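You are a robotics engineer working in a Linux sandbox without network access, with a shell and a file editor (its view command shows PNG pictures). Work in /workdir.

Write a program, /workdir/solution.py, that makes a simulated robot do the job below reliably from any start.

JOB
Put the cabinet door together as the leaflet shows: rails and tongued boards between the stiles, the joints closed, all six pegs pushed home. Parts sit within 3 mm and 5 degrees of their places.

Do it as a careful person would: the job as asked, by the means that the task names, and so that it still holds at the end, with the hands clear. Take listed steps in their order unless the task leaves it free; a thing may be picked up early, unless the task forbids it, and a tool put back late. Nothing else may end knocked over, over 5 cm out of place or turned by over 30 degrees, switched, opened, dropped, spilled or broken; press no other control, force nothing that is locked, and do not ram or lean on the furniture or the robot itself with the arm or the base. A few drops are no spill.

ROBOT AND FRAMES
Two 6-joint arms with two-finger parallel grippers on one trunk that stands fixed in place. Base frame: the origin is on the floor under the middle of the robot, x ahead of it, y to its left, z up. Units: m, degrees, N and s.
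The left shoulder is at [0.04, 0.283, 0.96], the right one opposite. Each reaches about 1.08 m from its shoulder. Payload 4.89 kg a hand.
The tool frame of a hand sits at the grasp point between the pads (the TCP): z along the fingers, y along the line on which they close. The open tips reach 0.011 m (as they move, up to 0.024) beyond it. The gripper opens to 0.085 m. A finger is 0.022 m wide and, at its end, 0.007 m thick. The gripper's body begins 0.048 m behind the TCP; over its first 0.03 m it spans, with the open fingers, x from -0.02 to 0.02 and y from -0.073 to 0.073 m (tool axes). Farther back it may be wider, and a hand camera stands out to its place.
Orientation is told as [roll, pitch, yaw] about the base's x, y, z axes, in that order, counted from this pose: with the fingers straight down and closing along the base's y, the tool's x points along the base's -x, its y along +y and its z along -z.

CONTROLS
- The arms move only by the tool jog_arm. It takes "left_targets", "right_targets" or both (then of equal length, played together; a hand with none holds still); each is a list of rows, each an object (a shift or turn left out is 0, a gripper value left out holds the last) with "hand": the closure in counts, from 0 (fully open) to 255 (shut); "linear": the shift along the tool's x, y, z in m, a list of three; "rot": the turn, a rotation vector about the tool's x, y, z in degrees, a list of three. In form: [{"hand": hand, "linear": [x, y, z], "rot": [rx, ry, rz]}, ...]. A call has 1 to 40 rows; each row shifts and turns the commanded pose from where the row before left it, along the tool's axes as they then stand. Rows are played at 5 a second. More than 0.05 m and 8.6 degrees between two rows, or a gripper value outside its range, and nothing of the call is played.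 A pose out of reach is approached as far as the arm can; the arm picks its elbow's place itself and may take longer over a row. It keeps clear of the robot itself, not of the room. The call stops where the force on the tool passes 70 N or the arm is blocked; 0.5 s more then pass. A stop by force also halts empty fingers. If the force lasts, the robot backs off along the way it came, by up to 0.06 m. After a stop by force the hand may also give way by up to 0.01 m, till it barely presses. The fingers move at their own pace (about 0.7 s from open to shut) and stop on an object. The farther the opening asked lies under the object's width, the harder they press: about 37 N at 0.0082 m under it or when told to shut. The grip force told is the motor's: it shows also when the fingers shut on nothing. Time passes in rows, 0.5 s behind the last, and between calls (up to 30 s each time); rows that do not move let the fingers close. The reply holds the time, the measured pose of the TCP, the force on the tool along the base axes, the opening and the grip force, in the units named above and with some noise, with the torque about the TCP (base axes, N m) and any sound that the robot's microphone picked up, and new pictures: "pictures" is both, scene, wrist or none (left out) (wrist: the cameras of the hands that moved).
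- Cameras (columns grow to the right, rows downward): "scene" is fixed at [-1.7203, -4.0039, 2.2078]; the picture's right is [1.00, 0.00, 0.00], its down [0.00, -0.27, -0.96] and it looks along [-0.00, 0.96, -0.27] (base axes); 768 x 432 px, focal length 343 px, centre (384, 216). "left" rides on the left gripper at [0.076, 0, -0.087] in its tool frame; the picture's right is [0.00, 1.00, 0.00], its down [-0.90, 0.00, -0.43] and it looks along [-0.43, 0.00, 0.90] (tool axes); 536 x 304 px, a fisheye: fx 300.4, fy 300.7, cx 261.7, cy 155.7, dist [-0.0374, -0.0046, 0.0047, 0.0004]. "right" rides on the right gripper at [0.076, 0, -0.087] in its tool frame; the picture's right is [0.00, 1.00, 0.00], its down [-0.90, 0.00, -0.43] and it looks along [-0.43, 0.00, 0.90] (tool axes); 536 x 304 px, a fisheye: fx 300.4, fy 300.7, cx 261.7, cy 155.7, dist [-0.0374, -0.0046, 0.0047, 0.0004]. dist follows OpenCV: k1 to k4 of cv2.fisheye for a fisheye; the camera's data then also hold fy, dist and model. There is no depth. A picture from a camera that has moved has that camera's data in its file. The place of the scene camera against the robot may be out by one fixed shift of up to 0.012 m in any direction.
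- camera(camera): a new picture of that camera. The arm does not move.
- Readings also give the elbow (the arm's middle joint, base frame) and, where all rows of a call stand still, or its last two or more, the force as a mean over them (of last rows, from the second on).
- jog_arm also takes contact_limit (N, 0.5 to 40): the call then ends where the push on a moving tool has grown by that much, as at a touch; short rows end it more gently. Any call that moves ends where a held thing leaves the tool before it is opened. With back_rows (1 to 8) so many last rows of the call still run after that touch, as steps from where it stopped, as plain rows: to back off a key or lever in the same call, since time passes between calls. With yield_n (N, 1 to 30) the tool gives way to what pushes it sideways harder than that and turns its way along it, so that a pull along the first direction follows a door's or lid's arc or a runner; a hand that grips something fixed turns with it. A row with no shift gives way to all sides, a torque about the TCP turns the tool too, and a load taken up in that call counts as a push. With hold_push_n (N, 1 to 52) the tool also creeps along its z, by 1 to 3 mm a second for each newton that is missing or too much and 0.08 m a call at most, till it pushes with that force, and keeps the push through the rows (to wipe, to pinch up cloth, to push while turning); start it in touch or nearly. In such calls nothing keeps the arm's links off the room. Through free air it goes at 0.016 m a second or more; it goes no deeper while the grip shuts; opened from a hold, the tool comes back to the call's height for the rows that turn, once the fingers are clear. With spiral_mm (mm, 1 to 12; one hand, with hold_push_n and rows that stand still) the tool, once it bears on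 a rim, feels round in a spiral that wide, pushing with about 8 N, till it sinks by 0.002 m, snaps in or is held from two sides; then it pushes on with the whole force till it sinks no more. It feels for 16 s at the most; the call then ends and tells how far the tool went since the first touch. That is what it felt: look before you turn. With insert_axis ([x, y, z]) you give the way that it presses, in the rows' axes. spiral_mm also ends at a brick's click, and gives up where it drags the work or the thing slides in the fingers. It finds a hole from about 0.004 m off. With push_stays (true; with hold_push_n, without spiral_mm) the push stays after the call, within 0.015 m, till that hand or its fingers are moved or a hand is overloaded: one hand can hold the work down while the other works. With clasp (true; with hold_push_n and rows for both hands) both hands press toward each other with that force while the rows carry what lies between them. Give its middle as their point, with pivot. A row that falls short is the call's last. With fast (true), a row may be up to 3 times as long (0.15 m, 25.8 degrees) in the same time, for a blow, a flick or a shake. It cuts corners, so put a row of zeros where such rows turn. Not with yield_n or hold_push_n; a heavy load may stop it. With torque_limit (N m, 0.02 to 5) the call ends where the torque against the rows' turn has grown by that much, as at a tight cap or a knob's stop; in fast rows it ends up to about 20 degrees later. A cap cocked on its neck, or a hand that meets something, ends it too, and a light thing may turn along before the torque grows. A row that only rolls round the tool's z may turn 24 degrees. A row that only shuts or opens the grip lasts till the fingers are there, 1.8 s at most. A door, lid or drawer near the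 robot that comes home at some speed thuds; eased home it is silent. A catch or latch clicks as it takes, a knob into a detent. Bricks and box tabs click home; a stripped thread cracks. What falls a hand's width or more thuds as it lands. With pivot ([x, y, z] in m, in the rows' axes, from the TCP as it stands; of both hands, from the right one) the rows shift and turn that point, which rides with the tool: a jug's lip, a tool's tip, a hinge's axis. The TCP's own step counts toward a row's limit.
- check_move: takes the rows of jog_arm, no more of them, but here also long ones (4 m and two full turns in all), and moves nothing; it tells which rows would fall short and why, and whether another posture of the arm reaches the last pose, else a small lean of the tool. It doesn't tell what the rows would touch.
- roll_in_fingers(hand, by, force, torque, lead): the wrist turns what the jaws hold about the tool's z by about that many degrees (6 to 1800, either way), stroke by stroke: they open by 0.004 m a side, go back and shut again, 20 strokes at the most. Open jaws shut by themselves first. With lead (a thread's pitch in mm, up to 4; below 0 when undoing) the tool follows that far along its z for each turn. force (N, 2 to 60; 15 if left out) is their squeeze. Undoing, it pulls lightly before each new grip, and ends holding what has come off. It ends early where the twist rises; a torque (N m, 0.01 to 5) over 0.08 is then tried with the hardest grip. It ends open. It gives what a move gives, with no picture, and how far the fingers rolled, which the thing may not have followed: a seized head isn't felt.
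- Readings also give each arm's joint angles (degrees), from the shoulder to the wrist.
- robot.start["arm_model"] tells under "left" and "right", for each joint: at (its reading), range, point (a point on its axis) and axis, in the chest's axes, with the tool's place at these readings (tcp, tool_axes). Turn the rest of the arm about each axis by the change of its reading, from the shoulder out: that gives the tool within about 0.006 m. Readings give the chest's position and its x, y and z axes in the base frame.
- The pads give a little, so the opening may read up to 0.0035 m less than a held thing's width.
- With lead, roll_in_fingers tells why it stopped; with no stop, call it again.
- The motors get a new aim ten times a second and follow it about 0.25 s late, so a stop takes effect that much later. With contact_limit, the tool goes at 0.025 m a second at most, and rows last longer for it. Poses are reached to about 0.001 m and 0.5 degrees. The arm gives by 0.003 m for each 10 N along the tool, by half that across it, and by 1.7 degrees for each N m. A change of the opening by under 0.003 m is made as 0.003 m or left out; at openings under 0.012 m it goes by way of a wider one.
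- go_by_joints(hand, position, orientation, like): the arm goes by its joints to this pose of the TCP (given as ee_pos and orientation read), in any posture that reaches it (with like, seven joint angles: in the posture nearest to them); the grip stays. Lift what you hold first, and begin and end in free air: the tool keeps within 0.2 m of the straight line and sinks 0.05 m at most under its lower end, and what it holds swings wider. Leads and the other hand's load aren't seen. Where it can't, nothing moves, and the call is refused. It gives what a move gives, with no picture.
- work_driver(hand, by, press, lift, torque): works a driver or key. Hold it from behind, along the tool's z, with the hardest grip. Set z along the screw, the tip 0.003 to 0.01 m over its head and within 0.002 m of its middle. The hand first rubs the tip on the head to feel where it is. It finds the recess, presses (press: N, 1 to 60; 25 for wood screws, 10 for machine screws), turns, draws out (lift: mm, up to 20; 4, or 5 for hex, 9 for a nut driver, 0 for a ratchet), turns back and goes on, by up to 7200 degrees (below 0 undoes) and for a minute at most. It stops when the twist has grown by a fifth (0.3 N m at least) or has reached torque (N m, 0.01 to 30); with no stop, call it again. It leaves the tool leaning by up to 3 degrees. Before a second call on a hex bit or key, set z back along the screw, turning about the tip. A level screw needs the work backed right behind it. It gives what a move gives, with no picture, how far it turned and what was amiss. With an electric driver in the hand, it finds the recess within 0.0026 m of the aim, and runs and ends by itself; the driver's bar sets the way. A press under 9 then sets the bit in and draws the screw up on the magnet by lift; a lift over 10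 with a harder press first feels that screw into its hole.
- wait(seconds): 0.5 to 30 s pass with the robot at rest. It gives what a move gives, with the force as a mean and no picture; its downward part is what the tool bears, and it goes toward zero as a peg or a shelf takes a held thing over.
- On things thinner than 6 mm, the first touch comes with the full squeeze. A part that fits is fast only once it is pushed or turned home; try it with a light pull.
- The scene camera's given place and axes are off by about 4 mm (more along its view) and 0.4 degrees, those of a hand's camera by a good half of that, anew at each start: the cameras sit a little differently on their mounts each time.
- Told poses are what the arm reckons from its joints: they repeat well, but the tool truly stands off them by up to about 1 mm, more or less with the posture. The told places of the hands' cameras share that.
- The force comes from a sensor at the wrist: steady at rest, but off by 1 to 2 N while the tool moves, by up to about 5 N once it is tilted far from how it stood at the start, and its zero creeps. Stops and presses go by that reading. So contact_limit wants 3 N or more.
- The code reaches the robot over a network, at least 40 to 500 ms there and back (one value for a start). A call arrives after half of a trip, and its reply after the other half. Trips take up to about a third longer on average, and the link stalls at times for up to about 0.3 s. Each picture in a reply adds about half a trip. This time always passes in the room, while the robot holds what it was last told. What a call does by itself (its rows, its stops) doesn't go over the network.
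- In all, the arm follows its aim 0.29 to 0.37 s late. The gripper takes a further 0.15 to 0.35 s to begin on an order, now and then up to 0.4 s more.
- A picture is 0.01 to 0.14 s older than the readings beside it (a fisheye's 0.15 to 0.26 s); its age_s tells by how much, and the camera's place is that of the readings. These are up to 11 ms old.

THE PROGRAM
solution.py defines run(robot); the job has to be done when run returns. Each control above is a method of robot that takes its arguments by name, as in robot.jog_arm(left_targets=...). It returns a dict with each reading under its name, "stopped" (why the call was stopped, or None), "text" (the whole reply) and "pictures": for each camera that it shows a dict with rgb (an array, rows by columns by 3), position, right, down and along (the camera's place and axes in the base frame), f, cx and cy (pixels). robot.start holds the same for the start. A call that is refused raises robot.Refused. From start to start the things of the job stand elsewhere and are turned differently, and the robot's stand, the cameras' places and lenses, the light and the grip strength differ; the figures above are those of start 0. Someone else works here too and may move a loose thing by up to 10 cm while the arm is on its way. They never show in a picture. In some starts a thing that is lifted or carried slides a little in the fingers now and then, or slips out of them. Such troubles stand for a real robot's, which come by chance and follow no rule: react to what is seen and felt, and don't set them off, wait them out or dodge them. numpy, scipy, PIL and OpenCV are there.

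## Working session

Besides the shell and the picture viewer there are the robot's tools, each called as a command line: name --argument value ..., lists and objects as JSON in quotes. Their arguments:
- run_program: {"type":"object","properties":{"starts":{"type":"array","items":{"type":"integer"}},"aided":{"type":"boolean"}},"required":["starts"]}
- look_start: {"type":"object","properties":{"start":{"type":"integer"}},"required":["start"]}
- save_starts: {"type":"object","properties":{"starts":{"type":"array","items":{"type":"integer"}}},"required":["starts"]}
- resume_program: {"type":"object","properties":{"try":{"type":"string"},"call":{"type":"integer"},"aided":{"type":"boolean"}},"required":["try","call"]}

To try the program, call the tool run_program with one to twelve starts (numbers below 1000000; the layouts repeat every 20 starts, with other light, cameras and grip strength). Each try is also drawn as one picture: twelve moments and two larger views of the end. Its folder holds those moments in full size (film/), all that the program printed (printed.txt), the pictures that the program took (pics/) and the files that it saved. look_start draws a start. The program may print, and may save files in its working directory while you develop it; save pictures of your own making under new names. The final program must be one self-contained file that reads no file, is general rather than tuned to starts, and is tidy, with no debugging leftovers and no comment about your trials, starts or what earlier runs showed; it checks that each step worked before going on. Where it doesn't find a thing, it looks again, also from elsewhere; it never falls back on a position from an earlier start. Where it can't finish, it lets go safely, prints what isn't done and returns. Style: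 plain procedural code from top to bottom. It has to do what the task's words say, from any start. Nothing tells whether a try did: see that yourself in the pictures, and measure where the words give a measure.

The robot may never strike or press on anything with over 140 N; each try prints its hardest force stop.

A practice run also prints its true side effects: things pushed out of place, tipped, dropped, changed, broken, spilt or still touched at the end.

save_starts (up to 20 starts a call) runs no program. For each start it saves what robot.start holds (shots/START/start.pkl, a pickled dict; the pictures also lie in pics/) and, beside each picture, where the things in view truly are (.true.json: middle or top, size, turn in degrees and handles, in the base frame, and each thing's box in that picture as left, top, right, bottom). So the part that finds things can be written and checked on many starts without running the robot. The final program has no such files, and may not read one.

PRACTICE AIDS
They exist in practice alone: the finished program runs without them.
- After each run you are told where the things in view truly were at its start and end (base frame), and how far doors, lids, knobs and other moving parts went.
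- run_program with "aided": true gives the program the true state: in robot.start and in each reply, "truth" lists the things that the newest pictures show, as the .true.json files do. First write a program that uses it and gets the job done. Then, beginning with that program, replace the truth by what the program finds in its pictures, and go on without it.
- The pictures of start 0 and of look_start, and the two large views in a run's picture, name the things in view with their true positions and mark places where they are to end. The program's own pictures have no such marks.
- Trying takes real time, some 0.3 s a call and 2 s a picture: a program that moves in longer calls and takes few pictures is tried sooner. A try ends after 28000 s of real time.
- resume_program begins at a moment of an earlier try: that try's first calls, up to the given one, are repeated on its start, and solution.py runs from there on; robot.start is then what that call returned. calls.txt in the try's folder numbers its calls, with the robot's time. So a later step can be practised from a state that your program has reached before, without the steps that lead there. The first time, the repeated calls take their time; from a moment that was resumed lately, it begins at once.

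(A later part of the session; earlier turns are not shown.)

```bash
cd /workdir && cp -r src /tmp/src_058 && sed -n 1,620p solution.py
```

```text
"""Assembles the cabinet door: stile, three rails, four boards, knobbed stile, six pegs.

The hand cameras find the parts by fitting their known outlines to the pictures. The door
is built flat at the bench's near edge: one hand backs it up while the other presses.

A part's pose is (x, y, yaw) on the bench, followed by (lift, pitch, roll) if it has fallen on
to other parts. Its own x runs along its length, and the groove of a stile faces its own +y.
A pose of a tool is a 4 x 4 frame. Units: m, radians and N.
"""
import contextlib
import functools
import itertools
from dataclasses import dataclass, replace
from types import SimpleNamespace

import cv2
import numpy as np
from scipy.ndimage import gaussian_filter1d, map_coordinates
from scipy.spatial.transform import Rotation

UP = np.array([0.0, 0.0, 1.0])
DEGREE = np.pi / 180
HANDS = ("left", "right")
SIDE = {"left": 1, "right": -1}
OTHER = {"left": "right", "right": "left"}

# Length, width and height of the parts, and their details.
SIZE = {
    "plain stile": (0.352, 0.044, 0.022),
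    "knobbed stile": (0.352, 0.044, 0.022),
    "peg block": (0.228, 0.048, 0.020),
    "rail": (0.180, 0.044, 0.022),
    "board": (0.136, 0.051, 0.0155),
    "peg": (0.036, 0.010, 0.010),
    "lying peg": (0.036, 0.010, 0.010),
    "crosswise peg": (0.010, 0.036, 0.010),
}
COUNT = {"plain stile": 1, "knobbed stile": 1, "peg block": 1, "rail": 3, "board": 4}
JOINTS = (-0.148, 0.0, 0.148)
HOLE_Y, HOLE_RADIUS = 0.006, 0.0053
KNOB = (0.074, -0.003, 0.045)
SHOULDER, TENON_HOLE, TENON_WIDTH, TENON_TOP, TENON_TIP = 0.060, 0.076, 0.030, 0.0155, 0.0135
SLOTS = (-0.095, -0.057, -0.019, 0.019, 0.057, 0.095)
PEG_LENGTH, PEG_WIDTH, PEG_TOP_IN_BLOCK = *SIZE["peg"][:2], 0.046

# What the program knows at the moment; filled in by run().
S = SimpleNamespace()


class Trouble(Exception):
    """A step did not work out."""


@dataclass(eq=False)
class Part:
    """A loose part, or the plain stile with all that has been joined to it.

    A fallen part may lie on top of others. offset is the pose in the door's frame of a part
    that has entered the door but is not yet home.
    """
    kind: str
    pose: np.ndarray
    boxes: list
    points: np.ndarray
    normals: np.ndarray
    lost: bool = False
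    fallen: bool = False
    offset: np.ndarray = None


# ---------------------------------------------------------------- geometry

def wrap(angle, period=2 * np.pi):
    return (angle + period / 2) % period - period / 2


def unit(vectors):
    return vectors / np.linalg.norm(vectors, axis=-1, keepdims=True)


def heading(angle):
    return np.stack([np.cos(angle), np.sin(angle), 0 * angle], -1)


def bearing(vector):
    return np.arctan2(vector[..., 1], vector[..., 0])


def turn(angle):
    c, s = np.cos(angle), np.sin(angle)
    return np.array([[c, -s, 0], [s, c, 0], [0, 0, 1.0]])


def placement(pose):
    """The origin and the axes of a part in this pose."""
    if len(pose) == 3:
        return np.array([pose[0], pose[1], S.bench]), turn(pose[2])
    x, y, yaw, lift, pitch, roll = pose
    return np.array([x, y, S.bench + lift]), Rotation.from_euler("xyz", [roll, pitch, yaw]).as_matrix()


def to_world(pose, points):
    """Points of a part in the base frame."""
    origin, axes = placement(pose)
    return np.asarray(points, float) @ axes.T + origin


def to_local(pose, points):
    origin, axes = placement(pose)
    return (np.asarray(points, float) - origin) @ axes


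def compose(pose, offset):
    x, y, _ = to_world(pose, [offset[0], offset[1], 0])
    return np.array([x, y, pose[2] + offset[2]])


def relative(pose, other):
    x, y, _ = to_local(pose[:3], [other[0], other[1], 0])
    return np.array([x, y, wrap(other[2] - pose[2])])


def centre_of(part):
    return to_world(part.pose[:3], [0, 0, 0])


def top_of(part):
    return to_world(part.pose[:3], [0, 0, SIZE[part.kind][2]])


def propped(part):
    return len(part.pose) > 3


def box_corners(box):
    return np.array(list(itertools.product(*zip(*box))))


def box_points(box, spacing):
    ticks = [np.linspace(low, high, int(np.ceil((high - low) / spacing)) + 1) for low, high in zip(*box)]
    return np.stack(np.meshgrid(*ticks), -1).reshape(-1, 3)


def grown(box, along, across):
    return tuple(np.add(corner, [sign * along, sign * across, 0]) for corner, sign in zip(box, (-1, 1)))


def corners_of(part):
    return to_world(part.pose, np.concatenate([box_corners(box) for box in part.boxes]))


def covered(parts, points):
    """Which points lie, seen from above, on one of these parts."""
    inside = np.zeros(np.shape(points)[:-1], bool)
    for part in parts:
        local = to_local(part.pose, points)[..., :2]
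        for low, high in part.boxes:
            inside |= ((local > low[:2]) & (local < high[:2])).all(-1)
    return inside


# ---------------------------------------------------------------- parts

def post(x, y, radius, height):
    return (x - radius, y - radius, 0), (x + radius, y + radius, height)


def boxes_of(kind):
    """The solid of a part as boxes (low corner, high corner) in its own frame."""
    length, width, height = SIZE[kind]
    if kind in ("rail", "board"):
        end = TENON_WIDTH if kind == "rail" else width
        return [((-SHOULDER, -width / 2, 0), (SHOULDER, width / 2, height)),
                ((-length / 2, -end / 2, 0), (length / 2, end / 2, TENON_TIP))]
    boxes = [((-length / 2, -width / 2, 0), (length / 2, width / 2, height))]
    if kind == "knobbed stile":
        boxes.append(post(KNOB[0], KNOB[1], 0.014, 0.048))
    if kind == "peg block":
        boxes += [post(x, 0, 0.006, PEG_TOP_IN_BLOCK) for x in SLOTS]
    return boxes


def holes_of(kind):
    if kind.endswith("stile"):
        return np.array([(x, HOLE_Y, SIZE[kind][2]) for x in JOINTS])
    if kind == "rail":
        return np.array([(x, 0, TENON_TOP) for x in (-TENON_HOLE, TENON_HOLE)])
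    return np.zeros((0, 3))


def outline_of(kind):
    """Points on the top edges of a part, and at each the direction from light to dark."""
    length, width, height = SIZE[kind]
    x, y, t = length / 2, width / 2, TENON_WIDTH / 2
    if kind == "rail":
        lines = [((SHOULDER, y), (-SHOULDER, y), height), ((x, -t), (x, t), TENON_TIP),
                 ((x, t), (SHOULDER, t), TENON_TOP), ((SHOULDER, -t), (x, -t), TENON_TOP),
                 ((SHOULDER, t), (SHOULDER, y), height), ((SHOULDER, -y), (SHOULDER, -t), height)]
    elif kind == "board":
        lines = [((SHOULDER, y), (-SHOULDER, y), height), ((x, -y), (x, y), TENON_TIP)]
    else:
        lines = [((x, y), (-x, y), height), ((x, -y), (x, y), height)]
    points, normals = [], []
    for (a, b, z), sign in itertools.product(lines, (1, -1)):
        a, b = sign * np.array(a), sign * np.array(b)
        span = np.linalg.norm(b - a)
        along = (b - a) / span
        for s in np.linspace(0.0025, span - 0.0025, max(2, int(span / (0.004 if span > 0.06 else 0.002)))):
            points.append([*(a + along * s), z])
            normals.append([along[1], -along[0], 0])
    for hole, angle in itertools.product(holes_of(kind), np.arange(16) * np.pi / 8):
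        points.append(hole + HOLE_RADIUS * heading(angle))
        normals.append(-heading(angle))
    return np.array(points), np.array(normals)


def new_part(kind, pose):
    return Part(kind, np.array(pose, float), boxes_of(kind), *outline_of(kind))


def parts_of(kind):
    return [part for part in S.parts if part.kind == kind]


def parts_but(*others):
    return [part for part in S.parts if part not in others]


def known_parts(without=None):
    return [part for part in S.parts if not part.lost and part is not without]


def move_along():
    """A part that has entered the door goes where the door goes."""
    for part in S.parts:
        if part.offset is not None:
            part.pose, part.lost = compose(S.door.pose, part.offset), S.door.lost


def exposed(part, others):
    """Which points of a part's outline lie neither on nor right beside the others. A hole in its top always shows."""
    points = to_world(part.pose, part.points)
    dark = to_world(part.pose, part.points + 0.0045 * part.normals)
    holes = covered([part], dark) & (part.points[:, 2] > TENON_TOP + 0.001)
    return holes | ~(covered(others, points) | covered(others, dark))


# ---------------------------------------------------------------- arms

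FINGERS_DOWN = np.diag([-1.0, 1.0, -1.0])
ARM_BASE = {hand: np.array([0.06, 0.42 * SIDE[hand], 0.96]) for hand in HANDS}
CAMERA = np.array([0.076, 0, -0.087])
OPEN, SHUT = 0.0853, 0.0
OPENINGS = (0, 0.0089, 0.0111, 0.0181, 0.032, 0.045, 0.0522, 0.0583, 0.0684, 0.0724, 0.0853)
CLOSURES = (255, 230, 220, 200, 160, 120, 100, 80, 50, 40, 0)
FINGER_HALF = 0.011
LANDING_ERROR = np.diag([0.0003] * 3 + [0.15 * DEGREE] * 3) ** 2


def finger_reach(width):
    """How far the finger tips stand beyond the TCP at an opening."""
    return np.interp(width, [0.018, 0.032, 0.044, 0.052, 0.068, 0.085], [0.024, 0.0233, 0.0219, 0.0206, 0.0168, 0.011])


def finger_boxes(width):
    """The fingers and their links as boxes in the tool frame."""
    tip, half, boxes = finger_reach(width), width / 2, []
    for low, high in (((-FINGER_HALF, half, tip - 0.015), (FINGER_HALF, half + 0.008, tip)),
                      ((-FINGER_HALF, half, tip - 0.038), (FINGER_HALF, half + 0.015, tip - 0.015)),
                      ((-0.018, half - 0.006, tip - 0.06), (0.018, half + 0.031, tip - 0.038)),
                      ((-0.02, half - 0.006, -0.078), (0.02, half + 0.032, tip - 0.052))):
        boxes += [(low, high), ((low[0], -high[1], low[2]), (high[0], -low[1], high[2]))]
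    return boxes


@functools.lru_cache
def hand_points(width):
    """Points all over the fingers, the gripper's body and the camera."""
    body = [((-0.02, -0.036, -0.078), (0.02, 0.036, -0.046)), ((-0.045, -0.065, -0.24), (0.045, 0.065, -0.078)),
            ((0.04, -0.025, -0.125), (0.098, 0.025, -0.074))]
    return np.concatenate([box_points(box, 0.012) for box in finger_boxes(width)] + [box_points(box, 0.024) for box in body])


def make_frame(position, axes):
    frame = np.eye(4)
    frame[:3, :3], frame[:3, 3] = axes, position
    return frame


def part_frame(pose):
    return make_frame(*placement(pose))


def tool_frame(position, yaw, ahead=0.0, aside=0.0):
    """A pose of the tool whose fingers lean away from its camera (ahead) and to its left (aside)."""
    return make_frame(position, turn(yaw) @ Rotation.from_rotvec([aside, -ahead, 0]).as_matrix() @ FINGERS_DOWN)


def leaning_frame(yaw, lean, toward):
    """A pose of the tool at the origin whose fingers lean toward a bearing."""
    return tool_frame(np.zeros(3), yaw, lean * np.cos(toward - yaw), lean * np.sin(toward - yaw))


def tip_pose(point, yaw, lean, toward):
    """The pose of the tool at which the lowest spot of the shut finger tips is at this point."""
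    frame = leaning_frame(yaw, lean, toward)
    points = transform(frame, hand_points(SHUT))
    return shifted(frame, point - points[points[:, 2] < points[:, 2].min() + 0.001].mean(0))


def shifted(frames, shift):
    frames = np.array(frames)
    frames[..., :3, 3] += shift
    return frames


def transform(frames, points):
    return points @ np.swapaxes(frames[..., :3, :3], -1, -2) + frames[..., None, :3, 3]


def posture(hand, frames):
    """The arm's bearing, its stretch, the height of its first wrist joint and the roll of its last."""
    wrist = frames[..., :3, 3] - 0.242 * frames[..., :3, 2] - ARM_BASE[hand]
    swing = bearing(wrist) + SIDE[hand] * np.arcsin(0.134 / np.maximum(np.linalg.norm(wrist[..., :2], axis=-1), 0.134))
    link = unit(np.cross(frames[..., :3, 2], heading(swing + np.pi / 2)))
    wrist = wrist - 0.1 * link
    stretch = np.hypot(np.sum(wrist * heading(swing), -1), wrist[..., 2])
    roll = np.arctan2(np.sum(link * frames[..., :3, 1], -1), -np.sum(link * frames[..., :3, 0], -1))
    return swing, stretch, wrist[..., 2] + ARM_BASE[hand][2], roll


def slack(hand, frames):
    """How far the arm stays from its limits and from the wall at these poses; below 0 is out of reach."""
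    swing, stretch, height, roll = posture(hand, frames)
    level = np.sqrt(np.maximum(stretch ** 2 - (height - ARM_BASE[hand][2]) ** 2, 0))
    left = ARM_BASE[hand] @ heading(S.ahead + np.pi / 2) + level * np.sin(swing - S.ahead) + 0.06
    return np.min([0.808 - stretch, stretch - 0.22, height - S.bench - 0.115, 0.2 * (165 * DEGREE - np.abs(roll)), S.wall - left], axis=0)


def arm_balls(hand, frame):
    """Balls (x, y, z, radius) that fill an arm whose tool is at this pose."""
    swing, stretch, height, _ = posture(hand, frame)
    base, inward, (x, _, z, tcp) = ARM_BASE[hand], -SIDE[hand] * heading(swing + np.pi / 2), frame[:3].T
    rise = np.arcsin(np.clip((height - base[2]) / stretch, -1, 1))
    bend = np.arccos(np.clip((0.425 ** 2 + stretch ** 2 - 0.392 ** 2) / (2 * 0.425 * stretch), -1, 1))
    wrist, elbow = (base + length * (np.cos(angle) * heading(swing) + np.sin(angle) * UP)
                    for length, angle in ((stretch, rise), (0.425, rise + bend)))
    links = [(base + 0.138 * inward, elbow + 0.138 * inward, 0.088), (elbow + 0.138 * inward, elbow, 0.07),
             (elbow, wrist, 0.06), (wrist, wrist + 0.134 * inward, 0.053), (wrist + 0.134 * inward, tcp - 0.242 * z, 0.056),
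             (tcp - 0.242 * z, tcp - 0.05 * z, 0.054), (tcp - 0.1 * z, tcp - 0.1 * z + 0.076 * x, 0.025)]
    return np.concatenate([np.linspace([*a, radius], [*b, radius], 10) for a, b, radius in links])


def arm_gap(hand, frames, other_frames):
    """The least room between the two arms, each at any of its poses."""
    a, b = (np.concatenate([arm_balls(h, frame) for frame in poses]) for h, poses in ((hand, frames), (OTHER[hand], other_frames)))
    return (np.linalg.norm(a[:, None, :3] - b[:, :3], axis=-1) - a[:, None, 3] - b[:, 3]).min()


def tool_numbers(hand, frame):
    """Position, yaw and leans as tool_frame takes them, with the yaw counted as the wrist turns."""
    x, y, z = frame[:3, 2]
    level = np.hypot(x, y) + 1e-12
    lean = np.array([x, y, 0]) / level * np.arctan2(level, -z)
    yaw = bearing(-Rotation.from_rotvec(np.cross(lean, -UP)).apply(frame[:3, 0]))
    swing, _, _, roll = posture(hand, frame)
    return np.array([*frame[:3, 3], swing - roll + wrap(yaw - swing + roll), *(lean @ turn(yaw))[:2]])


def line(hand, start, end, step=0.04):
    """Poses in even steps from after start up to end."""
    a, b = tool_numbers(hand, start), tool_numbers(hand, end)
    count = max(np.linalg.norm((b - a)[:3]) / step, np.linalg.norm((b - a)[3:]) / (7 * DEGREE), 1)
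    return [tool_frame(numbers[:3], *numbers[3:]) for numbers in np.linspace(a, b, int(np.ceil(count)) + 1)[1:]]


def tool_pose(hand):
    axes = Rotation.from_euler("xyz", S.reading[hand + "_orientation"], degrees=True).as_matrix() @ FINGERS_DOWN
    return make_frame(S.reading[hand + "_ee_pos"], axes)


def tool_force(hand):
    return np.array(S.reading[hand + "_contact_force"])


def opening(hand):
    return S.reading[hand + "_gripper_width"]


def take_hold(hand, part, grasp):
    """Notes that the hand holds a part. The grasp is the tool's pose in the part's frame."""
    load = np.concatenate([box_points(grown(box, 0.005, 0.005), 0.011) for box in part.boxes])
    points = np.concatenate([hand_points(SIZE[part.kind][1]), transform(np.linalg.inv(grasp), load)])
    S.held[hand], part.offset = SimpleNamespace(part=part, grasp=grasp, points=points), None


def holds(hand):
    return bool(S.held[hand]) and opening(hand) > SIZE[S.held[hand].part.kind][1] - 0.004


def miss(hand):
    """How far the tool stands from its aim: a shift and a turn."""
    aim, pose = S.aim[hand], tool_pose(hand)
    return np.concatenate([pose[:3, 3] - aim[:3, 3], Rotation.from_matrix(pose[:3, :3] @ aim[:3, :3].T).as_rotvec()])


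def reset_aim(hand):
    S.aim[hand] = tool_pose(hand)
    S.doubt[hand] = 20 * LANDING_ERROR, S.aim[hand][:3, 3]


def refine_aim(hand):
    """Rows count from the commanded pose. Averaging the landings in free air tells where that really is."""
    (doubt, place), aim = S.doubt[hand], S.aim[hand]
    lever = np.eye(6)
    lever[:3, 3:] = np.cross(aim[:3, 3] - place, np.eye(3))
    doubt = lever @ doubt @ lever.T + 0.02 * LANDING_ERROR
    gain = doubt @ np.linalg.inv(doubt + LANDING_ERROR)
    change = gain @ miss(hand)
    S.aim[hand] = make_frame(aim[:3, 3] + change[:3], Rotation.from_rotvec(change[3:]).as_matrix() @ aim[:3, :3])
    S.doubt[hand] = doubt - gain @ doubt, aim[:3, 3]


def move(hand, frames, width=None, **options):
    """Plays the poses as rows, and tells whether the tool got to the last one without a stop."""
    closure = {} if width is None else {"hand": int(round(np.interp(width, OPENINGS, CLOSURES)))}
    for first in range(0, len(frames), 40):
        rows, aim = [], S.aim[hand]
        for frame in frames[first:first + 40]:
            step, aim = np.linalg.inv(aim) @ frame, frame
            rot = Rotation.from_matrix(step[:3, :3]).as_rotvec(degrees=True)
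            rows.append({"linear": step[:3, 3].round(7).tolist(), "rot": rot.round(5).tolist(), **closure})
        S.reading = S.robot.jog_arm(**{hand + "_targets": rows}, **options)
        drift = 0.004 + 0.02 * np.linalg.norm((aim - S.aim[hand])[:3, 3])
        S.aim[hand], S.scene = aim, aim[:3, 3] * [1, 1, 0] + S.bench * UP
        if S.reading["stopped"]:
            other_aim = S.aim[OTHER[hand]]
            for each in HANDS:
                reset_aim(each)
            harmless = "left the tool" in S.reading["stopped"] and (holds(hand) or not S.held[hand])
            return harmless and resume(hand, other_aim, frames[first:], width, **options)
        give, off = np.linalg.norm(tool_force(hand)), miss(hand)
        if np.linalg.norm(off[:3]) > drift + 0.0006 * give or np.linalg.norm(off[3:]) > (2.5 + 0.15 * give) * DEGREE:
            reset_aim(hand)
            return False
    return True


def resume(hand, other_aim, frames, width, **options):
    """Goes on with a move that ended only because empty fingers came off something they had been touching.

    Any stop lets both arms go slack, so the other hand first takes up its push again.
    """
    if np.linalg.norm((other_aim - S.aim[OTHER[hand]])[:3, 3]) > 0.0025:
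        go(OTHER[hand], other_aim, 0.004)
    nearest = np.argmin([np.linalg.norm((frame - S.aim[hand])[:3]) for frame in frames])
    return move(hand, line(hand, S.aim[hand], frames[nearest], 0.006) + list(frames[nearest + 1:]), width, **options)


def go(hand, target, step=0.04, width=None, **options):
    """A straight move."""
    return move(hand, line(hand, S.aim[hand], target, step), width, **options)


def land(hand, frame):
    """Makes up for the error with which the tool has come to a pose in free air."""
    reset_aim(hand)
    if np.linalg.norm((S.aim[hand] - frame)[:3, 3]) > 0.0004:
        go(hand, frame)


def set_fingers(hand, width):
    move(hand, [S.aim[hand]], width)


def touch_down(hand, frame):
    """Lowers the tool gently on to what it should meet near this pose, and tells whether it met it."""
    return not move(hand, line(hand, S.aim[hand], shifted(frame, 0.008 * UP), 0.005)
                    + line(hand, shifted(frame, 0.008 * UP), shifted(frame, -0.009 * UP), 0.0012), contact_limit=4)


# ---------------------------------------------------------------- pictures

# Weights of the colours: wood is lighter than the bench, and yellower, which shows also in the hand's own shadow.
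# A peg is darker than both, and redder.
WOOD_LIGHT, WOOD_TINT, PEG_TINT = np.float32([[0.35, 0.85, -0.2], [-0.3, 1, -0.7], [4, -4, 0]])


def make_view(picture, hand, frame, width):
    """A hand camera's picture with all that the fitting needs."""
    rgb = picture["rgb"].astype(np.float32)
    u, _, v = np.linalg.svd([picture["right"], picture["down"], picture["along"]])
    view = SimpleNamespace(hand=hand, rgb=rgb, light=cv2.GaussianBlur(np.maximum(rgb @ WOOD_LIGHT, 0), (0, 0), 0.6),
                           told_position=np.array(picture["position"]), told_axes=u @ v, dist=picture["dist"],
                           focal=np.array([picture["f"], picture["fy"]]), centre=np.array([picture["cx"], picture["cy"]]))
    colours = np.log(cv2.GaussianBlur(rgb, (0, 0), 1.3) + 12)
    view.tint, view.pallor = colours @ WOOD_TINT, np.log(view.light + 10) - colours @ PEG_TINT
    correct_view(view)
    hidden = np.zeros(rgb.shape[:2], np.uint8)
    for box in finger_boxes(width):
        pixels = project(view, transform(frame, box_corners(box)))
        cv2.fillConvexPoly(hidden, cv2.convexHull(np.round(pixels).astype(np.int32)), 1)
    view.clear = 1 - cv2.dilate(hidden, np.ones((13, 13), np.uint8))
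    view.clear[:2] = view.clear[-2:] = view.clear[:, :2] = view.clear[:, -2:] = 0
    return view


def correct_view(view):
    """Applies the measured error of the camera's mount: a shift and a turn in its own axes."""
    mount = S.mount[view.hand]
    view.position = view.told_position + mount[:3] @ view.told_axes
    view.axes = Rotation.from_rotvec(mount[3:]).as_matrix().T @ view.told_axes


def project(view, points):
    local = (points - view.position) @ view.axes.T
    radius = np.hypot(local[..., 0], local[..., 1]) + 1e-12
    angle = np.minimum(np.arctan2(radius, local[..., 2]), 1.5)
    k, square = view.dist, angle ** 2
    bent = angle * (1 + square * (k[0] + square * (k[1] + square * (k[2] + square * k[3]))))
    return local[..., :2] * (bent / radius)[..., None] * view.focal + view.centre


def sample(image, pixels, order=1):
    return map_coordinates(image, [pixels[..., 1], pixels[..., 0]], order=order, mode="nearest")


def in_sight(view, points, parts=()):
    """Which points are in the picture and hidden neither by the fingers nor by these parts."""
    seen = sample(view.clear, project(view, points), 0) > 0
    for part in parts:
        start = to_local(part.pose, points)
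        ray = to_local(part.pose, view.position) - start
        ray[np.abs(ray) < 1e-9] = 1e-9
        for low, high in part.boxes:
            a, b = (np.array(low) - start) / ray, (np.array(high) - start) / ray
            enter, leave = np.minimum(a, b).max(-1), np.maximum(a, b).min(-1)
            seen &= (leave < np.maximum(enter, 0.004)) | (enter > 1)
    return seen


def visible_outline(view, part, others):
    """The points and normals of a part's outline at which a view should show an edge."""
    near = [p for p in others if p is not part and np.linalg.norm(p.pose[:2] - part.pose[:2]) < 0.4 and not propped(part)]
    points, normals = to_world(part.pose, part.points), part.normals @ placement(part.pose)[1].T
    steep = view.position[2] - S.bench > 0.35 * np.linalg.norm(points - view.position, axis=1)
    keep = steep & in_sight(view, points) & exposed(part, near)
    for out in (-0.003, 0, 0.003):
        keep[keep] = in_sight(view, (points + out * normals)[keep] + 0.0003 * UP, near + [part])
    return points[keep], normals[keep]


def find_edges(view, points, normals, reach):
    """Looks for edges within reach of these outline points.

    Gives how far each edge is off (pixels), how that changes as the point moves,
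    and whether an edge was found at all.
    """
    pixels = project(view, points)
    slopes = np.stack([(project(view, points + 1e-5 * axis) - pixels) / 1e-5 for axis in np.eye(3)], -1)
    along = np.einsum("nij,nj->ni", slopes, np.cross(UP, normals))
    across = along[:, ::-1] * [1, -1] / np.linalg.norm(along, axis=1, keepdims=True)
    scale = np.einsum("ni,nij,nj->n", across, slopes, normals)
    across *= np.sign(scale)[:, None]
    limit = np.clip(np.abs(scale) * reach, 1.5, 14)
    steps = np.arange(-34, 35) * 0.5
    light, tint = (sample(image, pixels[:, None] + steps[:, None] * across[:, None]) for image in (view.light, view.tint))
    light_falls, tint_falls = (-2 * gaussian_filter1d(profile, 1.2, axis=1, order=1) for profile in (light, tint))
    skyline = (np.sum((view.position - points) * normals, 1) < 0.01) & (light.min(1) > 0.15 * light.max(1))
    falls = np.maximum(light_falls, 0) + 6 * skyline[:, None] * tint_falls * (light + 26)
    peaks = (falls >= np.roll(falls, 1, 1)) & (falls > np.roll(falls, -1, 1)) & (np.abs(steps) <= limit[:, None])
    best = np.argmax(falls * peaks * (1 - 0.5 * (steps / limit[:, None]) ** 2), axis=1).clip(1, len(steps) - 2)
    rows = np.arange(len(points))
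    before, peak, after = (falls[rows, best + i] for i in (-1, 0, 1))
    offsets = steps[best] + 0.25 * (before - after) / np.minimum(before - 2 * peak + after, -1e-6)
    found = peaks[rows, best] & (peak > (0.038 + 0.017 * skyline) * (light[rows, best] + 26))
    return offsets, np.einsum("ni,nij->nj", across, slopes), found


def fit(views, parts, others=(), calibrate=False, reaches=(0.007, 0.004, 0.002, 0.002)):
    """Moves the parts' poses onto the edges in the pictures.

    Lift and tilt take more than one view. With calibrate, the errors of the camera mounts are fitted as well.
    """
    columns = np.cumsum([0] + [len(part.pose) for part in parts] + [6, 6])
    damping = [1e5, 1e5, 1e3] + ([1e5, 1e3, 1e2] if len(views) > 1 else [1e12] * 3)
    stiffness = np.concatenate([damping[:len(part.pose)] for part in parts] + [np.full(12, 1e6)])
    for reach in reaches:
        blocks = []
        for view, (i, part) in itertools.product(views, enumerate(parts)):
            points, normals = visible_outline(view, part, [*parts, *others])
            offsets, slopes, found = find_edges(view, points, normals, reach)
            points, offsets, slopes = points[found], offsets[found], slopes[found]
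            origin, axes = placement(part.pose)
            rows, turning = np.zeros((len(points), columns[-1])), np.cross(points - origin, slopes)
            effects = [slopes[:, :2], turning[:, 2], slopes[:, 2], turning @ heading(part.pose[2] + np.pi / 2), turning @ axes[:, 0]]
            rows[:, columns[i]:columns[i + 1]] = np.column_stack(effects)[:, :len(part.pose)]
            if calibrate:
                k = columns[len(parts) + HANDS.index(view.hand)]
                rows[:, k:k + 3] = -slopes @ view.axes.T
                rows[:, k + 3:k + 6] = -np.cross(points - view.position, slopes) @ view.axes.T
            blocks.append((rows, offsets))
        rows, offsets = (np.concatenate(block) for block in zip(*blocks))
        pull, step = np.zeros(columns[-1]), np.zeros(columns[-1])
        if calibrate:
            pull[-12:] = -np.concatenate([S.mount[hand] for hand in HANDS])
        for spread in np.geomspace(reach * 700, 0.4, 5):
            weighted = rows.T / (1 + ((offsets - rows @ step) / spread) ** 2)
            step = np.linalg.solve(weighted @ rows + np.diag(stiffness), weighted @ offsets + stiffness * pull)
        for i, part in enumerate(parts):
            part.pose = part.pose + step[columns[i]:columns[i + 1]]
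        if calibrate:
            for hand, change in zip(HANDS, step[-12:].reshape(2, 6)):
                S.mount[hand] = S.mount[hand] + change
            for view in views:
                correct_view(view)


def match(views, part, others):
    """How well the pictures bear out a part's pose, along and across it (0 to 1), and how much of it they show."""
```

run_program --starts '[220,221,222,223,224,225,226,227,235,238]'

```text
start 220: the program ran to its end; ended at 1267 s after 630 calls; force stops 0; side effects: none; picture: runs/059_start220/film.png
truly, at the start (base frame, m): plain door stile middle [0.88, -0.103, 0.751], turned 120.0 degrees; knobbed door stile middle [0.683, -0.067, 0.764], turned -87.0 degrees; door rail middle [0.935, 0.172, 0.751], turned -89.0 degrees; door rail middle [0.847, 0.244, 0.751], turned -92.0 degrees; door rail middle [0.83, 0.314, 0.751], turned -92.0 degrees; tongued board middle [0.742, -0.325, 0.749], turned -89.0 degrees; tongued board middle [0.753, -0.444, 0.749], turned -91.0 degrees; tongued board middle [0.912, -0.329, 0.749], turned -94.0 degrees; tongued board middle [0.938, -0.42, 0.749], turned -88.0 degrees; door peg middle [0.671, 0.358, 0.768], turned -87.0 degrees; door peg middle [0.673, 0.32, 0.768], turned -87.0 degrees; door peg middle [0.674, 0.282, 0.768], turned -87.0 degrees; door peg middle [0.676, 0.244, 0.768], turned -87.0 degrees; door peg middle [0.678, 0.207, 0.768], turned -87.0 degrees; door peg middle [0.68, 0.169, 0.768], turned -87.0 degrees; peg block middle [0.675, 0.263, 0.75], turned -87.0 degrees
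truly, at the end (base frame, m): plain door stile middle [0.653, -0.055, 0.751], turned 89.0 degrees; knobbed door stile middle [0.818, -0.058, 0.764], turned 89.0 degrees; door rail middle [0.736, -0.057, 0.751], turned -91.0 degrees; door rail middle [0.738, 0.091, 0.751], turned -91.0 degrees; door rail middle [0.733, -0.205, 0.751], turned -91.0 degrees; tongued board middle [0.734, -0.156, 0.749], turned -91.0 degrees; tongued board middle [0.736, -0.008, 0.749], turned 90.0 degrees; tongued board middle [0.735, -0.104, 0.749], turned -91.0 degrees; tongued board middle [0.737, 0.044, 0.749], turned -91.0 degrees; door peg middle [0.809, -0.206, 0.761], turned -121.0 degrees; door peg middle [0.812, -0.058, 0.761], turned -110.0 degrees; door peg middle [0.657, -0.203, 0.761], turned -119.0 degrees; door peg middle [0.66, -0.056, 0.761], turned -108.0 degrees; door peg middle [0.662, 0.093, 0.761], turned -90.0 degrees; peg block middle [0.675, 0.263, 0.75], turned -87.0 degrees
The door is together, and all six pegs are home.

start 221: the program ran to its end; ended at 1832 s after 737 calls; force stops 0; side effects: none; picture: runs/059_start221/film.png
truly, at the start (base frame, m): plain door stile middle [0.877, -0.043, 0.751], turned 119.0 degrees; knobbed door stile middle [0.685, -0.029, 0.764], turned -83.0 degrees; door rail middle [0.878, 0.207, 0.751], turned -103.0 degrees; door rail middle [0.929, 0.312, 0.751], turned -91.0 degrees; door rail middle [0.93, 0.392, 0.751], turned -83.0 degrees; tongued board middle [0.709, -0.27, 0.749], turned -91.0 degrees; tongued board middle [0.747, -0.396, 0.749], turned -69.0 degrees; tongued board middle [0.895, -0.263, 0.749], turned -96.0 degrees; tongued board middle [0.957, -0.389, 0.749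], turned -61.0 degrees; door peg middle [0.701, 0.434, 0.768], turned -93.0 degrees; door peg middle [0.699, 0.396, 0.768], turned -93.0 degrees; door peg middle [0.697, 0.358, 0.768], turned -93.0 degrees; door peg middle [0.695, 0.32, 0.768], turned -93.0 degrees; door peg middle [0.693, 0.282, 0.768], turned -93.0 degrees; door peg middle [0.691, 0.244, 0.768], turned -93.0 degrees; peg block middle [0.696, 0.339, 0.75], turned -93.0 degrees
truly, at the end (base frame, m): plain door stile middle [0.652, -0.023, 0.751], turned 93.0 degrees; knobbed door stile middle [0.816, -0.014, 0.764], turned 93.0 degrees; door rail middle [0.727, 0.129, 0.751], turned -87.0 degrees; door rail middle [0.734, -0.019, 0.751], turned -87.0 degrees; door rail middle [0.742, -0.167, 0.751], turned -87.0 degrees; tongued board middle [0.737, -0.066, 0.749], turned -87.0 degrees; tongued board middle [0.729, 0.081, 0.749], turned -86.0 degrees; tongued board middle [0.74, -0.118, 0.749], turned -87.0 degrees; tongued board middle [0.732, 0.03, 0.749], turned -86.0 degrees; door peg middle [0.818, -0.163, 0.761], turned -133.0 degrees; door peg middle [0.811, -0.015, 0.761], turned -122.0 degrees; door peg middle [0.803, 0.133, 0.761], turned -107.0 degrees; door peg middle [0.666, -0.171, 0.761], turned -128.0 degrees; door peg middle [0.659, -0.023, 0.761], turned -117.0 degrees; door peg middle [0.651, 0.125, 0.761], turned -104.0 degrees; peg block middle [0.696, 0.339, 0.75], turned -93.0 degrees
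the knobbed stile slipped out of the fingers; trying again
the rail slipped out of the fingers; trying again
The door is together, and all six pegs are home.

start 222: the program ran to its end; ended at 1370 s after 653 calls; force stops 0; side effects: none; picture: runs/059_start222/film.png
truly, at the start (base frame, m): plain door stile middle [0.873, -0.094, 0.751], turned -108.0 degrees; knobbed door stile middle [0.704, -0.134, 0.764], turned -92.0 degrees; door rail middle [0.868, 0.128, 0.751], turned -91.0 degrees; door rail middle [0.944, 0.201, 0.751], turned -91.0 degrees; door rail middle [0.838, 0.319, 0.751], turned 55.0 degrees; tongued board middle [0.741, -0.358, 0.749], turned -91.0 degrees; tongued board middle [0.728, -0.439, 0.749], turned -101.0 degrees; tongued board middle [0.923, -0.324, 0.749], turned -93.0 degrees; tongued board middle [0.978, -0.466, 0.749], turned -126.0 degrees; door peg middle [0.691, 0.292, 0.768], turned -84.0 degrees; door peg middle [0.695, 0.254, 0.768], turned -84.0 degrees; door peg middle [0.699, 0.216, 0.768], turned -84.0 degrees; door peg middle [0.703, 0.178, 0.768], turned -84.0 degrees; door peg middle [0.706, 0.14, 0.768], turned -84.0 degrees; door peg middle [0.71, 0.103, 0.768], turned -84.0 degrees; peg block middle [0.701, 0.197, 0.75], turned -84.0 degrees
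truly, at the end (base frame, m): plain door stile middle [0.652, -0.117, 0.751], turned 90.0 degrees; knobbed door stile middle [0.817, -0.118, 0.764], turned 90.0 degrees; door rail middle [0.735, 0.03, 0.751], turned -90.0 degrees; door rail middle [0.734, -0.118, 0.751], turned -90.0 degrees; door rail middle [0.734, -0.266, 0.751], turned -90.0 degrees; tongued board middle [0.734, -0.217, 0.749], turned -90.0 degrees; tongued board middle [0.734, -0.017, 0.749], turned -90.0 degrees; tongued board middle [0.734, -0.166, 0.749], turned 90.0 degrees; tongued board middle [0.734, -0.07, 0.749], turned -90.0 degrees; door peg middle [0.81, -0.266, 0.761], turned -120.0 degrees; door peg middle [0.811, -0.118, 0.761], turned -106.0 degrees; door peg middle [0.811, 0.03, 0.761], turned -94.0 degrees; door peg middle [0.658, -0.265, 0.761], turned -112.0 degrees; door peg middle [0.658, -0.117, 0.761], turned -98.0 degrees; door peg middle [0.659, 0.031, 0.761], turned -86.0 degrees; peg block middle [0.701, 0.197, 0.75], turned -84.0 degrees
The door is together, and all six pegs are home.

start 223: the program ran to its end; ended at 1242 s after 640 calls; force stops 0; side effects: none; picture: runs/059_start223/film.png
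truly, at the start (base frame, m): plain door stile middle [0.884, -0.019, 0.751], turned 42.0 degrees; knobbed door stile middle [0.664, -0.067, 0.764], turned -87.0 degrees; door rail middle [0.863, 0.166, 0.751], turned -90.0 degrees; door rail middle [0.888, 0.244, 0.751], turned -83.0 degrees; door rail middle [0.876, 0.374, 0.751], turned -60.0 degrees; tongued board middle [0.749, -0.341, 0.749], turned -87.0 degrees; tongued board middle [0.762, -0.459, 0.749], turned -101.0 degrees; tongued board middle [0.911, -0.268, 0.749], turned -97.0 degrees; tongued board middle [0.964, -0.459, 0.749], turned -85.0 degrees; door peg middle [0.724, 0.354, 0.768], turned -105.0 degrees; door peg middle [0.714, 0.317, 0.768], turned -105.0 degrees; door peg middle [0.704, 0.28, 0.768], turned -105.0 degrees; door peg middle [0.695, 0.243, 0.768], turned -105.0 degrees; door peg middle [0.685, 0.207, 0.768], turned -105.0 degrees; door peg middle [0.676, 0.17, 0.768], turned -105.0 degrees; peg block middle [0.7, 0.262, 0.75], turned -105.0 degrees
truly, at the end (base frame, m): plain door stile middle [0.648, -0.059, 0.751], turned 89.0 degrees; knobbed door stile middle [0.813, -0.061, 0.764], turned 89.0 degrees; door rail middle [0.732, 0.088, 0.751], turned -91.0 degrees; door rail middle [0.73, -0.06, 0.751], turned -91.0 degrees; door rail middle [0.729, -0.208, 0.751], turned -91.0 degrees; tongued board middle [0.73, -0.108, 0.749], turned -91.0 degrees; tongued board middle [0.731, 0.04, 0.749], turned -91.0 degrees; tongued board middle [0.729, -0.159, 0.749], turned 90.0 degrees; tongued board middle [0.731, -0.011, 0.749], turned -91.0 degrees; door peg middle [0.805, -0.209, 0.761], turned -140.0 degrees; door peg middle [0.807, -0.061, 0.761], turned -130.0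 degrees; door peg middle [0.652, -0.207, 0.761], turned -135.0 degrees; door peg middle [0.654, -0.059, 0.761], turned -125.0 degrees; door peg middle [0.656, 0.089, 0.761], turned -108.0 degrees; peg block middle [0.7, 0.262, 0.75], turned -105.0 degrees
the fingers landed on something; trying again
The door is together, and all six pegs are home.

start 224: the program ran to its end; ended at 1186 s after 575 calls; force stops 0; side effects: none; picture: runs/059_start224/film.png
truly, at the start (base frame, m): plain door stile middle [0.924, -0.115, 0.751], turned -128.0 degrees; knobbed door stile middle [0.727, -0.063, 0.764], turned -84.0 degrees; door rail middle [0.892, 0.138, 0.751], turned 118.0 degrees; door rail middle [0.913, 0.25, 0.751], turned -93.0 degrees; door rail middle [0.904, 0.354, 0.751], turned -74.0 degrees; tongued board middle [0.721, -0.343, 0.749], turned -88.0 degrees; tongued board middle [0.727, -0.421, 0.749], turned -82.0 degrees; tongued board middle [0.891, -0.311, 0.749], turned -91.0 degrees; tongued board middle [0.952, -0.431, 0.749], turned -100.0 degrees; door peg middle [0.683, 0.385, 0.768], turned -85.0 degrees; door peg middle [0.687, 0.347, 0.768], turned -85.0 degrees; door peg middle [0.69, 0.309, 0.768], turned -85.0 degrees; door peg middle [0.694, 0.271, 0.768], turned -85.0 degrees; door peg middle [0.697, 0.233, 0.768], turned -85.0 degrees; door peg middle [0.7, 0.196, 0.768], turned -85.0 degrees; peg block middle [0.692, 0.29, 0.75], turned -85.0 degrees
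truly, at the end (base frame, m): plain door stile middle [0.652, -0.035, 0.751], turned 91.0 degrees; knobbed door stile middle [0.817, -0.032, 0.764], turned 91.0 degrees; door rail middle [0.732, 0.114, 0.751], turned 91.0 degrees; door rail middle [0.735, -0.034, 0.751], turned -89.0 degrees; door rail middle [0.737, -0.182, 0.751], turned -89.0 degrees; tongued board middle [0.735, -0.082, 0.749], turned -89.0 degrees; tongued board middle [0.732, 0.066, 0.749], turned -89.0 degrees; tongued board middle [0.736, -0.133, 0.749], turned -89.0 degrees; tongued board middle [0.733, 0.014, 0.749], turned -89.0 degrees; door peg middle [0.813, -0.181, 0.761], turned -120.0 degrees; door peg middle [0.811, -0.033, 0.761], turned -110.0 degrees; door peg middle [0.661, -0.183, 0.761], turned -121.0 degrees; door peg middle [0.659, -0.035, 0.761], turned -106.0 degrees; door peg middle [0.656, 0.113, 0.761], turned -92.0 degrees; peg block middle [0.692, 0.29, 0.75], turned -85.0 degrees
The door is together, and all six pegs are home.

start 225: the program ran to its end; ended at 1348 s after 601 calls; force stops 1, the hardest at 70 N; side effects: none; picture: runs/059_start225/film.png
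truly, at the start (base frame, m): plain door stile middle [0.919, -0.062, 0.751], turned -94.0 degrees; knobbed door stile middle [0.782, -0.102, 0.764], turned 99.0 degrees; door rail middle [0.848, 0.163, 0.751], turned -94.0 degrees; door rail middle [0.829, 0.243, 0.751], turned -93.0 degrees; door rail middle [0.975, 0.38, 0.751], turned -83.0 degrees; tongued board middle [0.724, -0.332, 0.749], turned -81.0 degrees; tongued board middle [0.735, -0.457, 0.749], turned -77.0 degrees; tongued board middle [1.018, -0.308, 0.749], turned -107.0 degrees; tongued board middle [0.971, -0.446, 0.749], turned -91.0 degrees; door peg middle [0.666, 0.364, 0.768], turned -85.0 degrees; door peg middle [0.669, 0.326, 0.768], turned -85.0 degrees; door peg middle [0.673, 0.288, 0.768], turned -85.0 degrees; door peg middle [0.676, 0.251, 0.768], turned -85.0 degrees; door peg middle [0.68, 0.213, 0.768], turned -85.0 degrees; door peg middle [0.683, 0.175, 0.768], turned -85.0 degrees; peg block middle [0.674, 0.27, 0.75], turned -85.0 degrees
truly, at the end (base frame, m): plain door stile middle [0.656, -0.064, 0.751], turned 89.0 degrees; knobbed door stile middle [0.82, -0.067, 0.764], turned 89.0 degrees; door rail middle [0.74, 0.083, 0.751], turned -91.0 degrees; door rail middle [0.738, -0.065, 0.751], turned -91.0 degrees; door rail middle [0.735, -0.213, 0.751], turned -91.0 degrees; tongued board middle [0.736, -0.165, 0.749], turned -91.0 degrees; tongued board middle [0.739, 0.035, 0.749], turned -91.0 degrees; tongued board middle [0.737, -0.114, 0.749], turned -91.0 degrees; tongued board middle [0.738, -0.018, 0.749], turned -91.0 degrees; door peg middle [0.811, -0.215, 0.761], turned -108.0 degrees; door peg middle [0.814, -0.067, 0.761], turned -95.0 degrees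; door peg middle [0.66, -0.212, 0.761], turned -125.0 degrees; door peg middle [0.662, -0.064, 0.761], turned -104.0 degrees; door peg middle [0.665, 0.084, 0.761], turned -86.0 degrees; peg block middle [0.673, 0.263, 0.75], turned -85.0 degrees
the peg slipped out of the fingers; trying again
The door is together, and all six pegs are home.

start 226: the program ran to its end; ended at 1386 s after 682 calls; force stops 0; side effects: none; picture: runs/059_start226/film.png
truly, at the start (base frame, m): plain door stile middle [0.91, -0.038, 0.751], turned 116.0 degrees; knobbed door stile middle [0.678, -0.052, 0.764], turned -90.0 degrees; door rail middle [0.909, 0.182, 0.751], turned -87.0 degrees; door rail middle [0.899, 0.29, 0.751], turned -87.0 degrees; door rail middle [0.971, 0.416, 0.751], turned -56.0 degrees; tongued board middle [0.735, -0.28, 0.749], turned -82.0 degrees; tongued board middle [0.748, -0.397, 0.749], turned -63.0 degrees; tongued board middle [0.899, -0.27, 0.749], turned -75.0 degrees; tongued board middle [0.945, -0.395, 0.749], turned -86.0 degrees; door peg middle [0.666, 0.372, 0.768], turned -78.0 degrees; door peg middle [0.674, 0.335, 0.768], turned -78.0 degrees; door peg middle [0.681, 0.298, 0.768], turned -78.0 degrees; door peg middle [0.689, 0.261, 0.768], turned -78.0 degrees; door peg middle [0.697, 0.224, 0.768], turned -78.0 degrees; door peg middle [0.705, 0.186, 0.768], turned -78.0 degrees; peg block middle [0.685, 0.279, 0.75], turned -78.0 degrees
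truly, at the end (base frame, m): plain door stile middle [0.661, -0.05, 0.751], turned 89.0 degrees; knobbed door stile middle [0.825, -0.052, 0.764], turned 89.0 degrees; door rail middle [0.745, 0.097, 0.751], turned -91.0 degrees; door rail middle [0.743, -0.051, 0.751], turned -91.0 degrees; door rail middle [0.741, -0.199, 0.751], turned -91.0 degrees; tongued board middle [0.742, -0.099, 0.749], turned -91.0 degrees; tongued board middle [0.744, 0.049, 0.749], turned -91.0 degrees; tongued board middle [0.741, -0.151, 0.749], turned -91.0 degrees; tongued board middle [0.744, -0.003, 0.749], turned -91.0 degrees; door peg middle [0.817, -0.2, 0.761], turned -115.0 degrees; door peg middle [0.819, -0.052, 0.761], turned -103.0 degrees; door peg middle [0.665, -0.198, 0.761], turned -107.0 degrees; door peg middle [0.667, -0.049, 0.761], turned -98.0 degrees; door peg middle [0.67, 0.098, 0.761], turned -86.0 degrees; peg block middle [0.685, 0.287, 0.75], turned -78.0 degrees
the fingers landed on something; trying again
The door is together, and all six pegs are home.

start 227: the program ran to its end; ended at 1372 s after 650 calls; force stops 0; side effects: none; picture: runs/059_start227/film.png
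truly, at the start (base frame, m): plain door stile middle [0.893, -0.072, 0.751], turned -38.0 degrees; knobbed door stile middle [0.67, -0.103, 0.764], turned -93.0 degrees; door rail middle [0.955, 0.123, 0.751], turned -86.0 degrees; door rail middle [0.881, 0.211, 0.751], turned -91.0 degrees; door rail middle [0.895, 0.312, 0.751], turned -87.0 degrees; tongued board middle [0.707, -0.353, 0.749], turned -79.0 degrees; tongued board middle [0.738, -0.482, 0.749], turned -72.0 degrees; tongued board middle [1.011, -0.251, 0.749], turned -101.0 degrees; tongued board middle [0.948, -0.501, 0.749], turned -66.0 degrees; door peg middle [0.69, 0.301, 0.768], turned -86.0 degrees; door peg middle [0.692, 0.263, 0.768], turned -86.0 degrees; door peg middle [0.695, 0.225, 0.768], turned -86.0 degrees; door peg middle [0.697, 0.187, 0.768], turned -86.0 degrees; door peg middle [0.7, 0.149, 0.768], turned -86.0 degrees; door peg middle [0.702, 0.111, 0.768], turned -86.0 degrees; peg block middle [0.696, 0.206, 0.75], turned -86.0 degrees
truly, at the end (base frame, m): plain door stile middle [0.649, -0.104, 0.751], turned 87.0 degrees; knobbed door stile middle [0.813, -0.111, 0.764], turned 87.0 degrees; door rail middle [0.737, 0.04, 0.751], turned -93.0 degrees; door rail middle [0.731, -0.108, 0.751], turned -93.0 degrees; door rail middle [0.724, -0.256, 0.751], turned -93.0 degrees; tongued board middle [0.726, -0.207, 0.749], turned -92.0 degrees; tongued board middle [0.735, -0.008, 0.749], turned -93.0 degrees; tongued board middle [0.728, -0.156, 0.749], turned 87.0 degrees; tongued board middle [0.733, -0.06, 0.749], turned -93.0 degrees; door peg middle [0.8, -0.259, 0.761], turned -123.0 degrees; door peg middle [0.807, -0.111, 0.761], turned -110.0 degrees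; door peg middle [0.814, 0.036, 0.761], turned -101.0 degrees; door peg middle [0.649, -0.252, 0.761], turned -112.0 degrees; door peg middle [0.655, -0.104, 0.761], turned -100.0 degrees; door peg middle [0.662, 0.044, 0.761], turned -85.0 degrees; peg block middle [0.696, 0.206, 0.75], turned -86.0 degrees
the rail is not in the fingers as it should be; trying again
The door is together, and all six pegs are home.

start 235: the program ran to its end; ended at 1333 s after 649 calls; force stops 0; side effects: none; picture: runs/059_start235/film.png
truly, at the start (base frame, m): plain door stile middle [0.941, -0.137, 0.751], turned -88.0 degrees; knobbed door stile middle [0.713, -0.114, 0.764], turned -90.0 degrees; door rail middle [0.91, 0.11, 0.751], turned -101.0 degrees; door rail middle [0.941, 0.207, 0.751], turned -89.0 degrees; door rail middle [0.96, 0.308, 0.751], turned -103.0 degrees; tongued board middle [0.78, -0.368, 0.749], turned -95.0 degrees; tongued board middle [0.773, -0.464, 0.749], turned -88.0 degrees; tongued board middle [0.936, -0.364, 0.749], turned -96.0 degrees; tongued board middle [1.016, -0.465, 0.749], turned 104.0 degrees; door peg middle [0.738, 0.289, 0.768], turned -83.0 degrees; door peg middle [0.743, 0.252, 0.768], turned -83.0 degrees; door peg middle [0.747, 0.214, 0.768], turned -83.0 degrees; door peg middle [0.752, 0.176, 0.768], turned -83.0 degrees; door peg middle [0.756, 0.139, 0.768], turned -83.0 degrees; door peg middle [0.761, 0.101, 0.768], turned -83.0 degrees; peg block middle [0.749, 0.195, 0.75], turned -83.0 degrees
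truly, at the end (base frame, m): plain door stile middle [0.703, -0.121, 0.751], turned 89.0 degrees; knobbed door stile middle [0.868, -0.125, 0.764], turned 89.0 degrees; door rail middle [0.789, 0.025, 0.751], turned -91.0 degrees; door rail middle [0.785, -0.123, 0.751], turned -91.0 degrees; door rail middle [0.782, -0.271, 0.751], turned -91.0 degrees; tongued board middle [0.784, -0.171, 0.749], turned -91.0 degrees; tongued board middle [0.787, -0.023, 0.749], turned -91.0 degrees; tongued board middle [0.783, -0.223, 0.749], turned -91.0 degrees; tongued board middle [0.786, -0.075, 0.749], turned 89.0 degrees; door peg middle [0.858, -0.273, 0.761], turned -118.0 degrees; door peg middle [0.865, 0.023, 0.761], turned -93.0 degrees; door peg middle [0.706, -0.269, 0.761], turned -111.0 degrees; door peg middle [0.71, -0.122, 0.761], turned -100.0 degrees; door peg middle [0.713, 0.026, 0.761], turned -89.0 degrees; peg block middle [0.749, 0.195, 0.75], turned -83.0 degrees
The door is together, and all six pegs are home.

start 238: the program ran to its end; ended at 1316 s after 650 calls; force stops 0; side effects: none; picture: runs/059_start238/film.png
truly, at the start (base frame, m): plain door stile middle [0.729, 0.521, 0.751], turned -32.0 degrees; knobbed door stile middle [0.648, 0.359, 0.764], turned 114.0 degrees; door rail middle [0.559, 0.658, 0.751], turned -44.0 degrees; door rail middle [0.501, 0.711, 0.751], turned -52.0 degrees; door rail middle [0.478, 0.829, 0.751], turned -47.0 degrees; tongued board middle [0.839, 0.215, 0.749], turned -43.0 degrees; tongued board middle [0.884, 0.142, 0.749], turned -34.0 degrees; tongued board middle [0.98, 0.387, 0.749], turned -39.0 degrees; tongued board middle [1.086, 0.35, 0.749], turned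 -23.0 degrees; door peg middle [0.337, 0.675, 0.768], turned -60.0 degrees; door peg middle [0.356, 0.642, 0.768], turned -60.0 degrees; door peg middle [0.375, 0.609, 0.768], turned -60.0 degrees; door peg middle [0.394, 0.576, 0.768], turned -60.0 degrees; door peg middle [0.414, 0.543, 0.768], turned -60.0 degrees; door peg middle [0.433, 0.511, 0.768], turned -60.0 degrees; peg block middle [0.385, 0.593, 0.75], turned -60.0 degrees
truly, at the end (base frame, m): plain door stile middle [0.618, 0.316, 0.751], turned 135.0 degrees; knobbed door stile middle [0.734, 0.432, 0.764], turned 135.0 degrees; door rail middle [0.572, 0.478, 0.751], turned -45.0 degrees; door rail middle [0.676, 0.373, 0.751], turned -45.0 degrees; door rail middle [0.78, 0.269, 0.751], turned -45.0 degrees; tongued board middle [0.746, 0.302, 0.749], turned -45.0 degrees; tongued board middle [0.605, 0.444, 0.749], turned -45.0 degrees; tongued board middle [0.709, 0.339, 0.749], turned -45.0 degrees; tongued board middle [0.642, 0.407, 0.749], turned -45.0 degrees; door peg middle [0.834, 0.322, 0.761], turned -109.0 degrees; door peg middle [0.73, 0.427, 0.761], turned -99.0 degrees; door peg middle [0.726, 0.215, 0.761], turned -101.0 degrees; door peg middle [0.622, 0.32, 0.761], turned -89.0 degrees; peg block middle [0.385, 0.593, 0.75], turned -60.0 degrees
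the fingers landed on something; trying again
the board slipped out of the fingers; trying again
the board is not where it was; trying again
The door is together, and all six pegs are home.
```

```bash
cd /workdir && ls runs/059_start225 runs/059_start225/film && grep -n -i "force\|stop" runs/059_start225/calls.txt | head -30; head -5 runs/059_start225/calls.txt | cut -c1-300
```

```text
runs/059_start225:
calls.txt
film
film.png
pics
printed.txt
solution.py

runs/059_start225/film:
00_0s.png
01_54s.png
02_102s.png
03_151s.png
04_215s.png
05_304s.png
06_475s.png
07_662s.png
08_868s.png
09_1016s.png
10_1188s.png
11_1348s.png
1 2.1 s jog_arm
2 5.3 s jog_arm
3 5.5 s camera
4 8.2 s jog_arm
5 8.5 s camera
```

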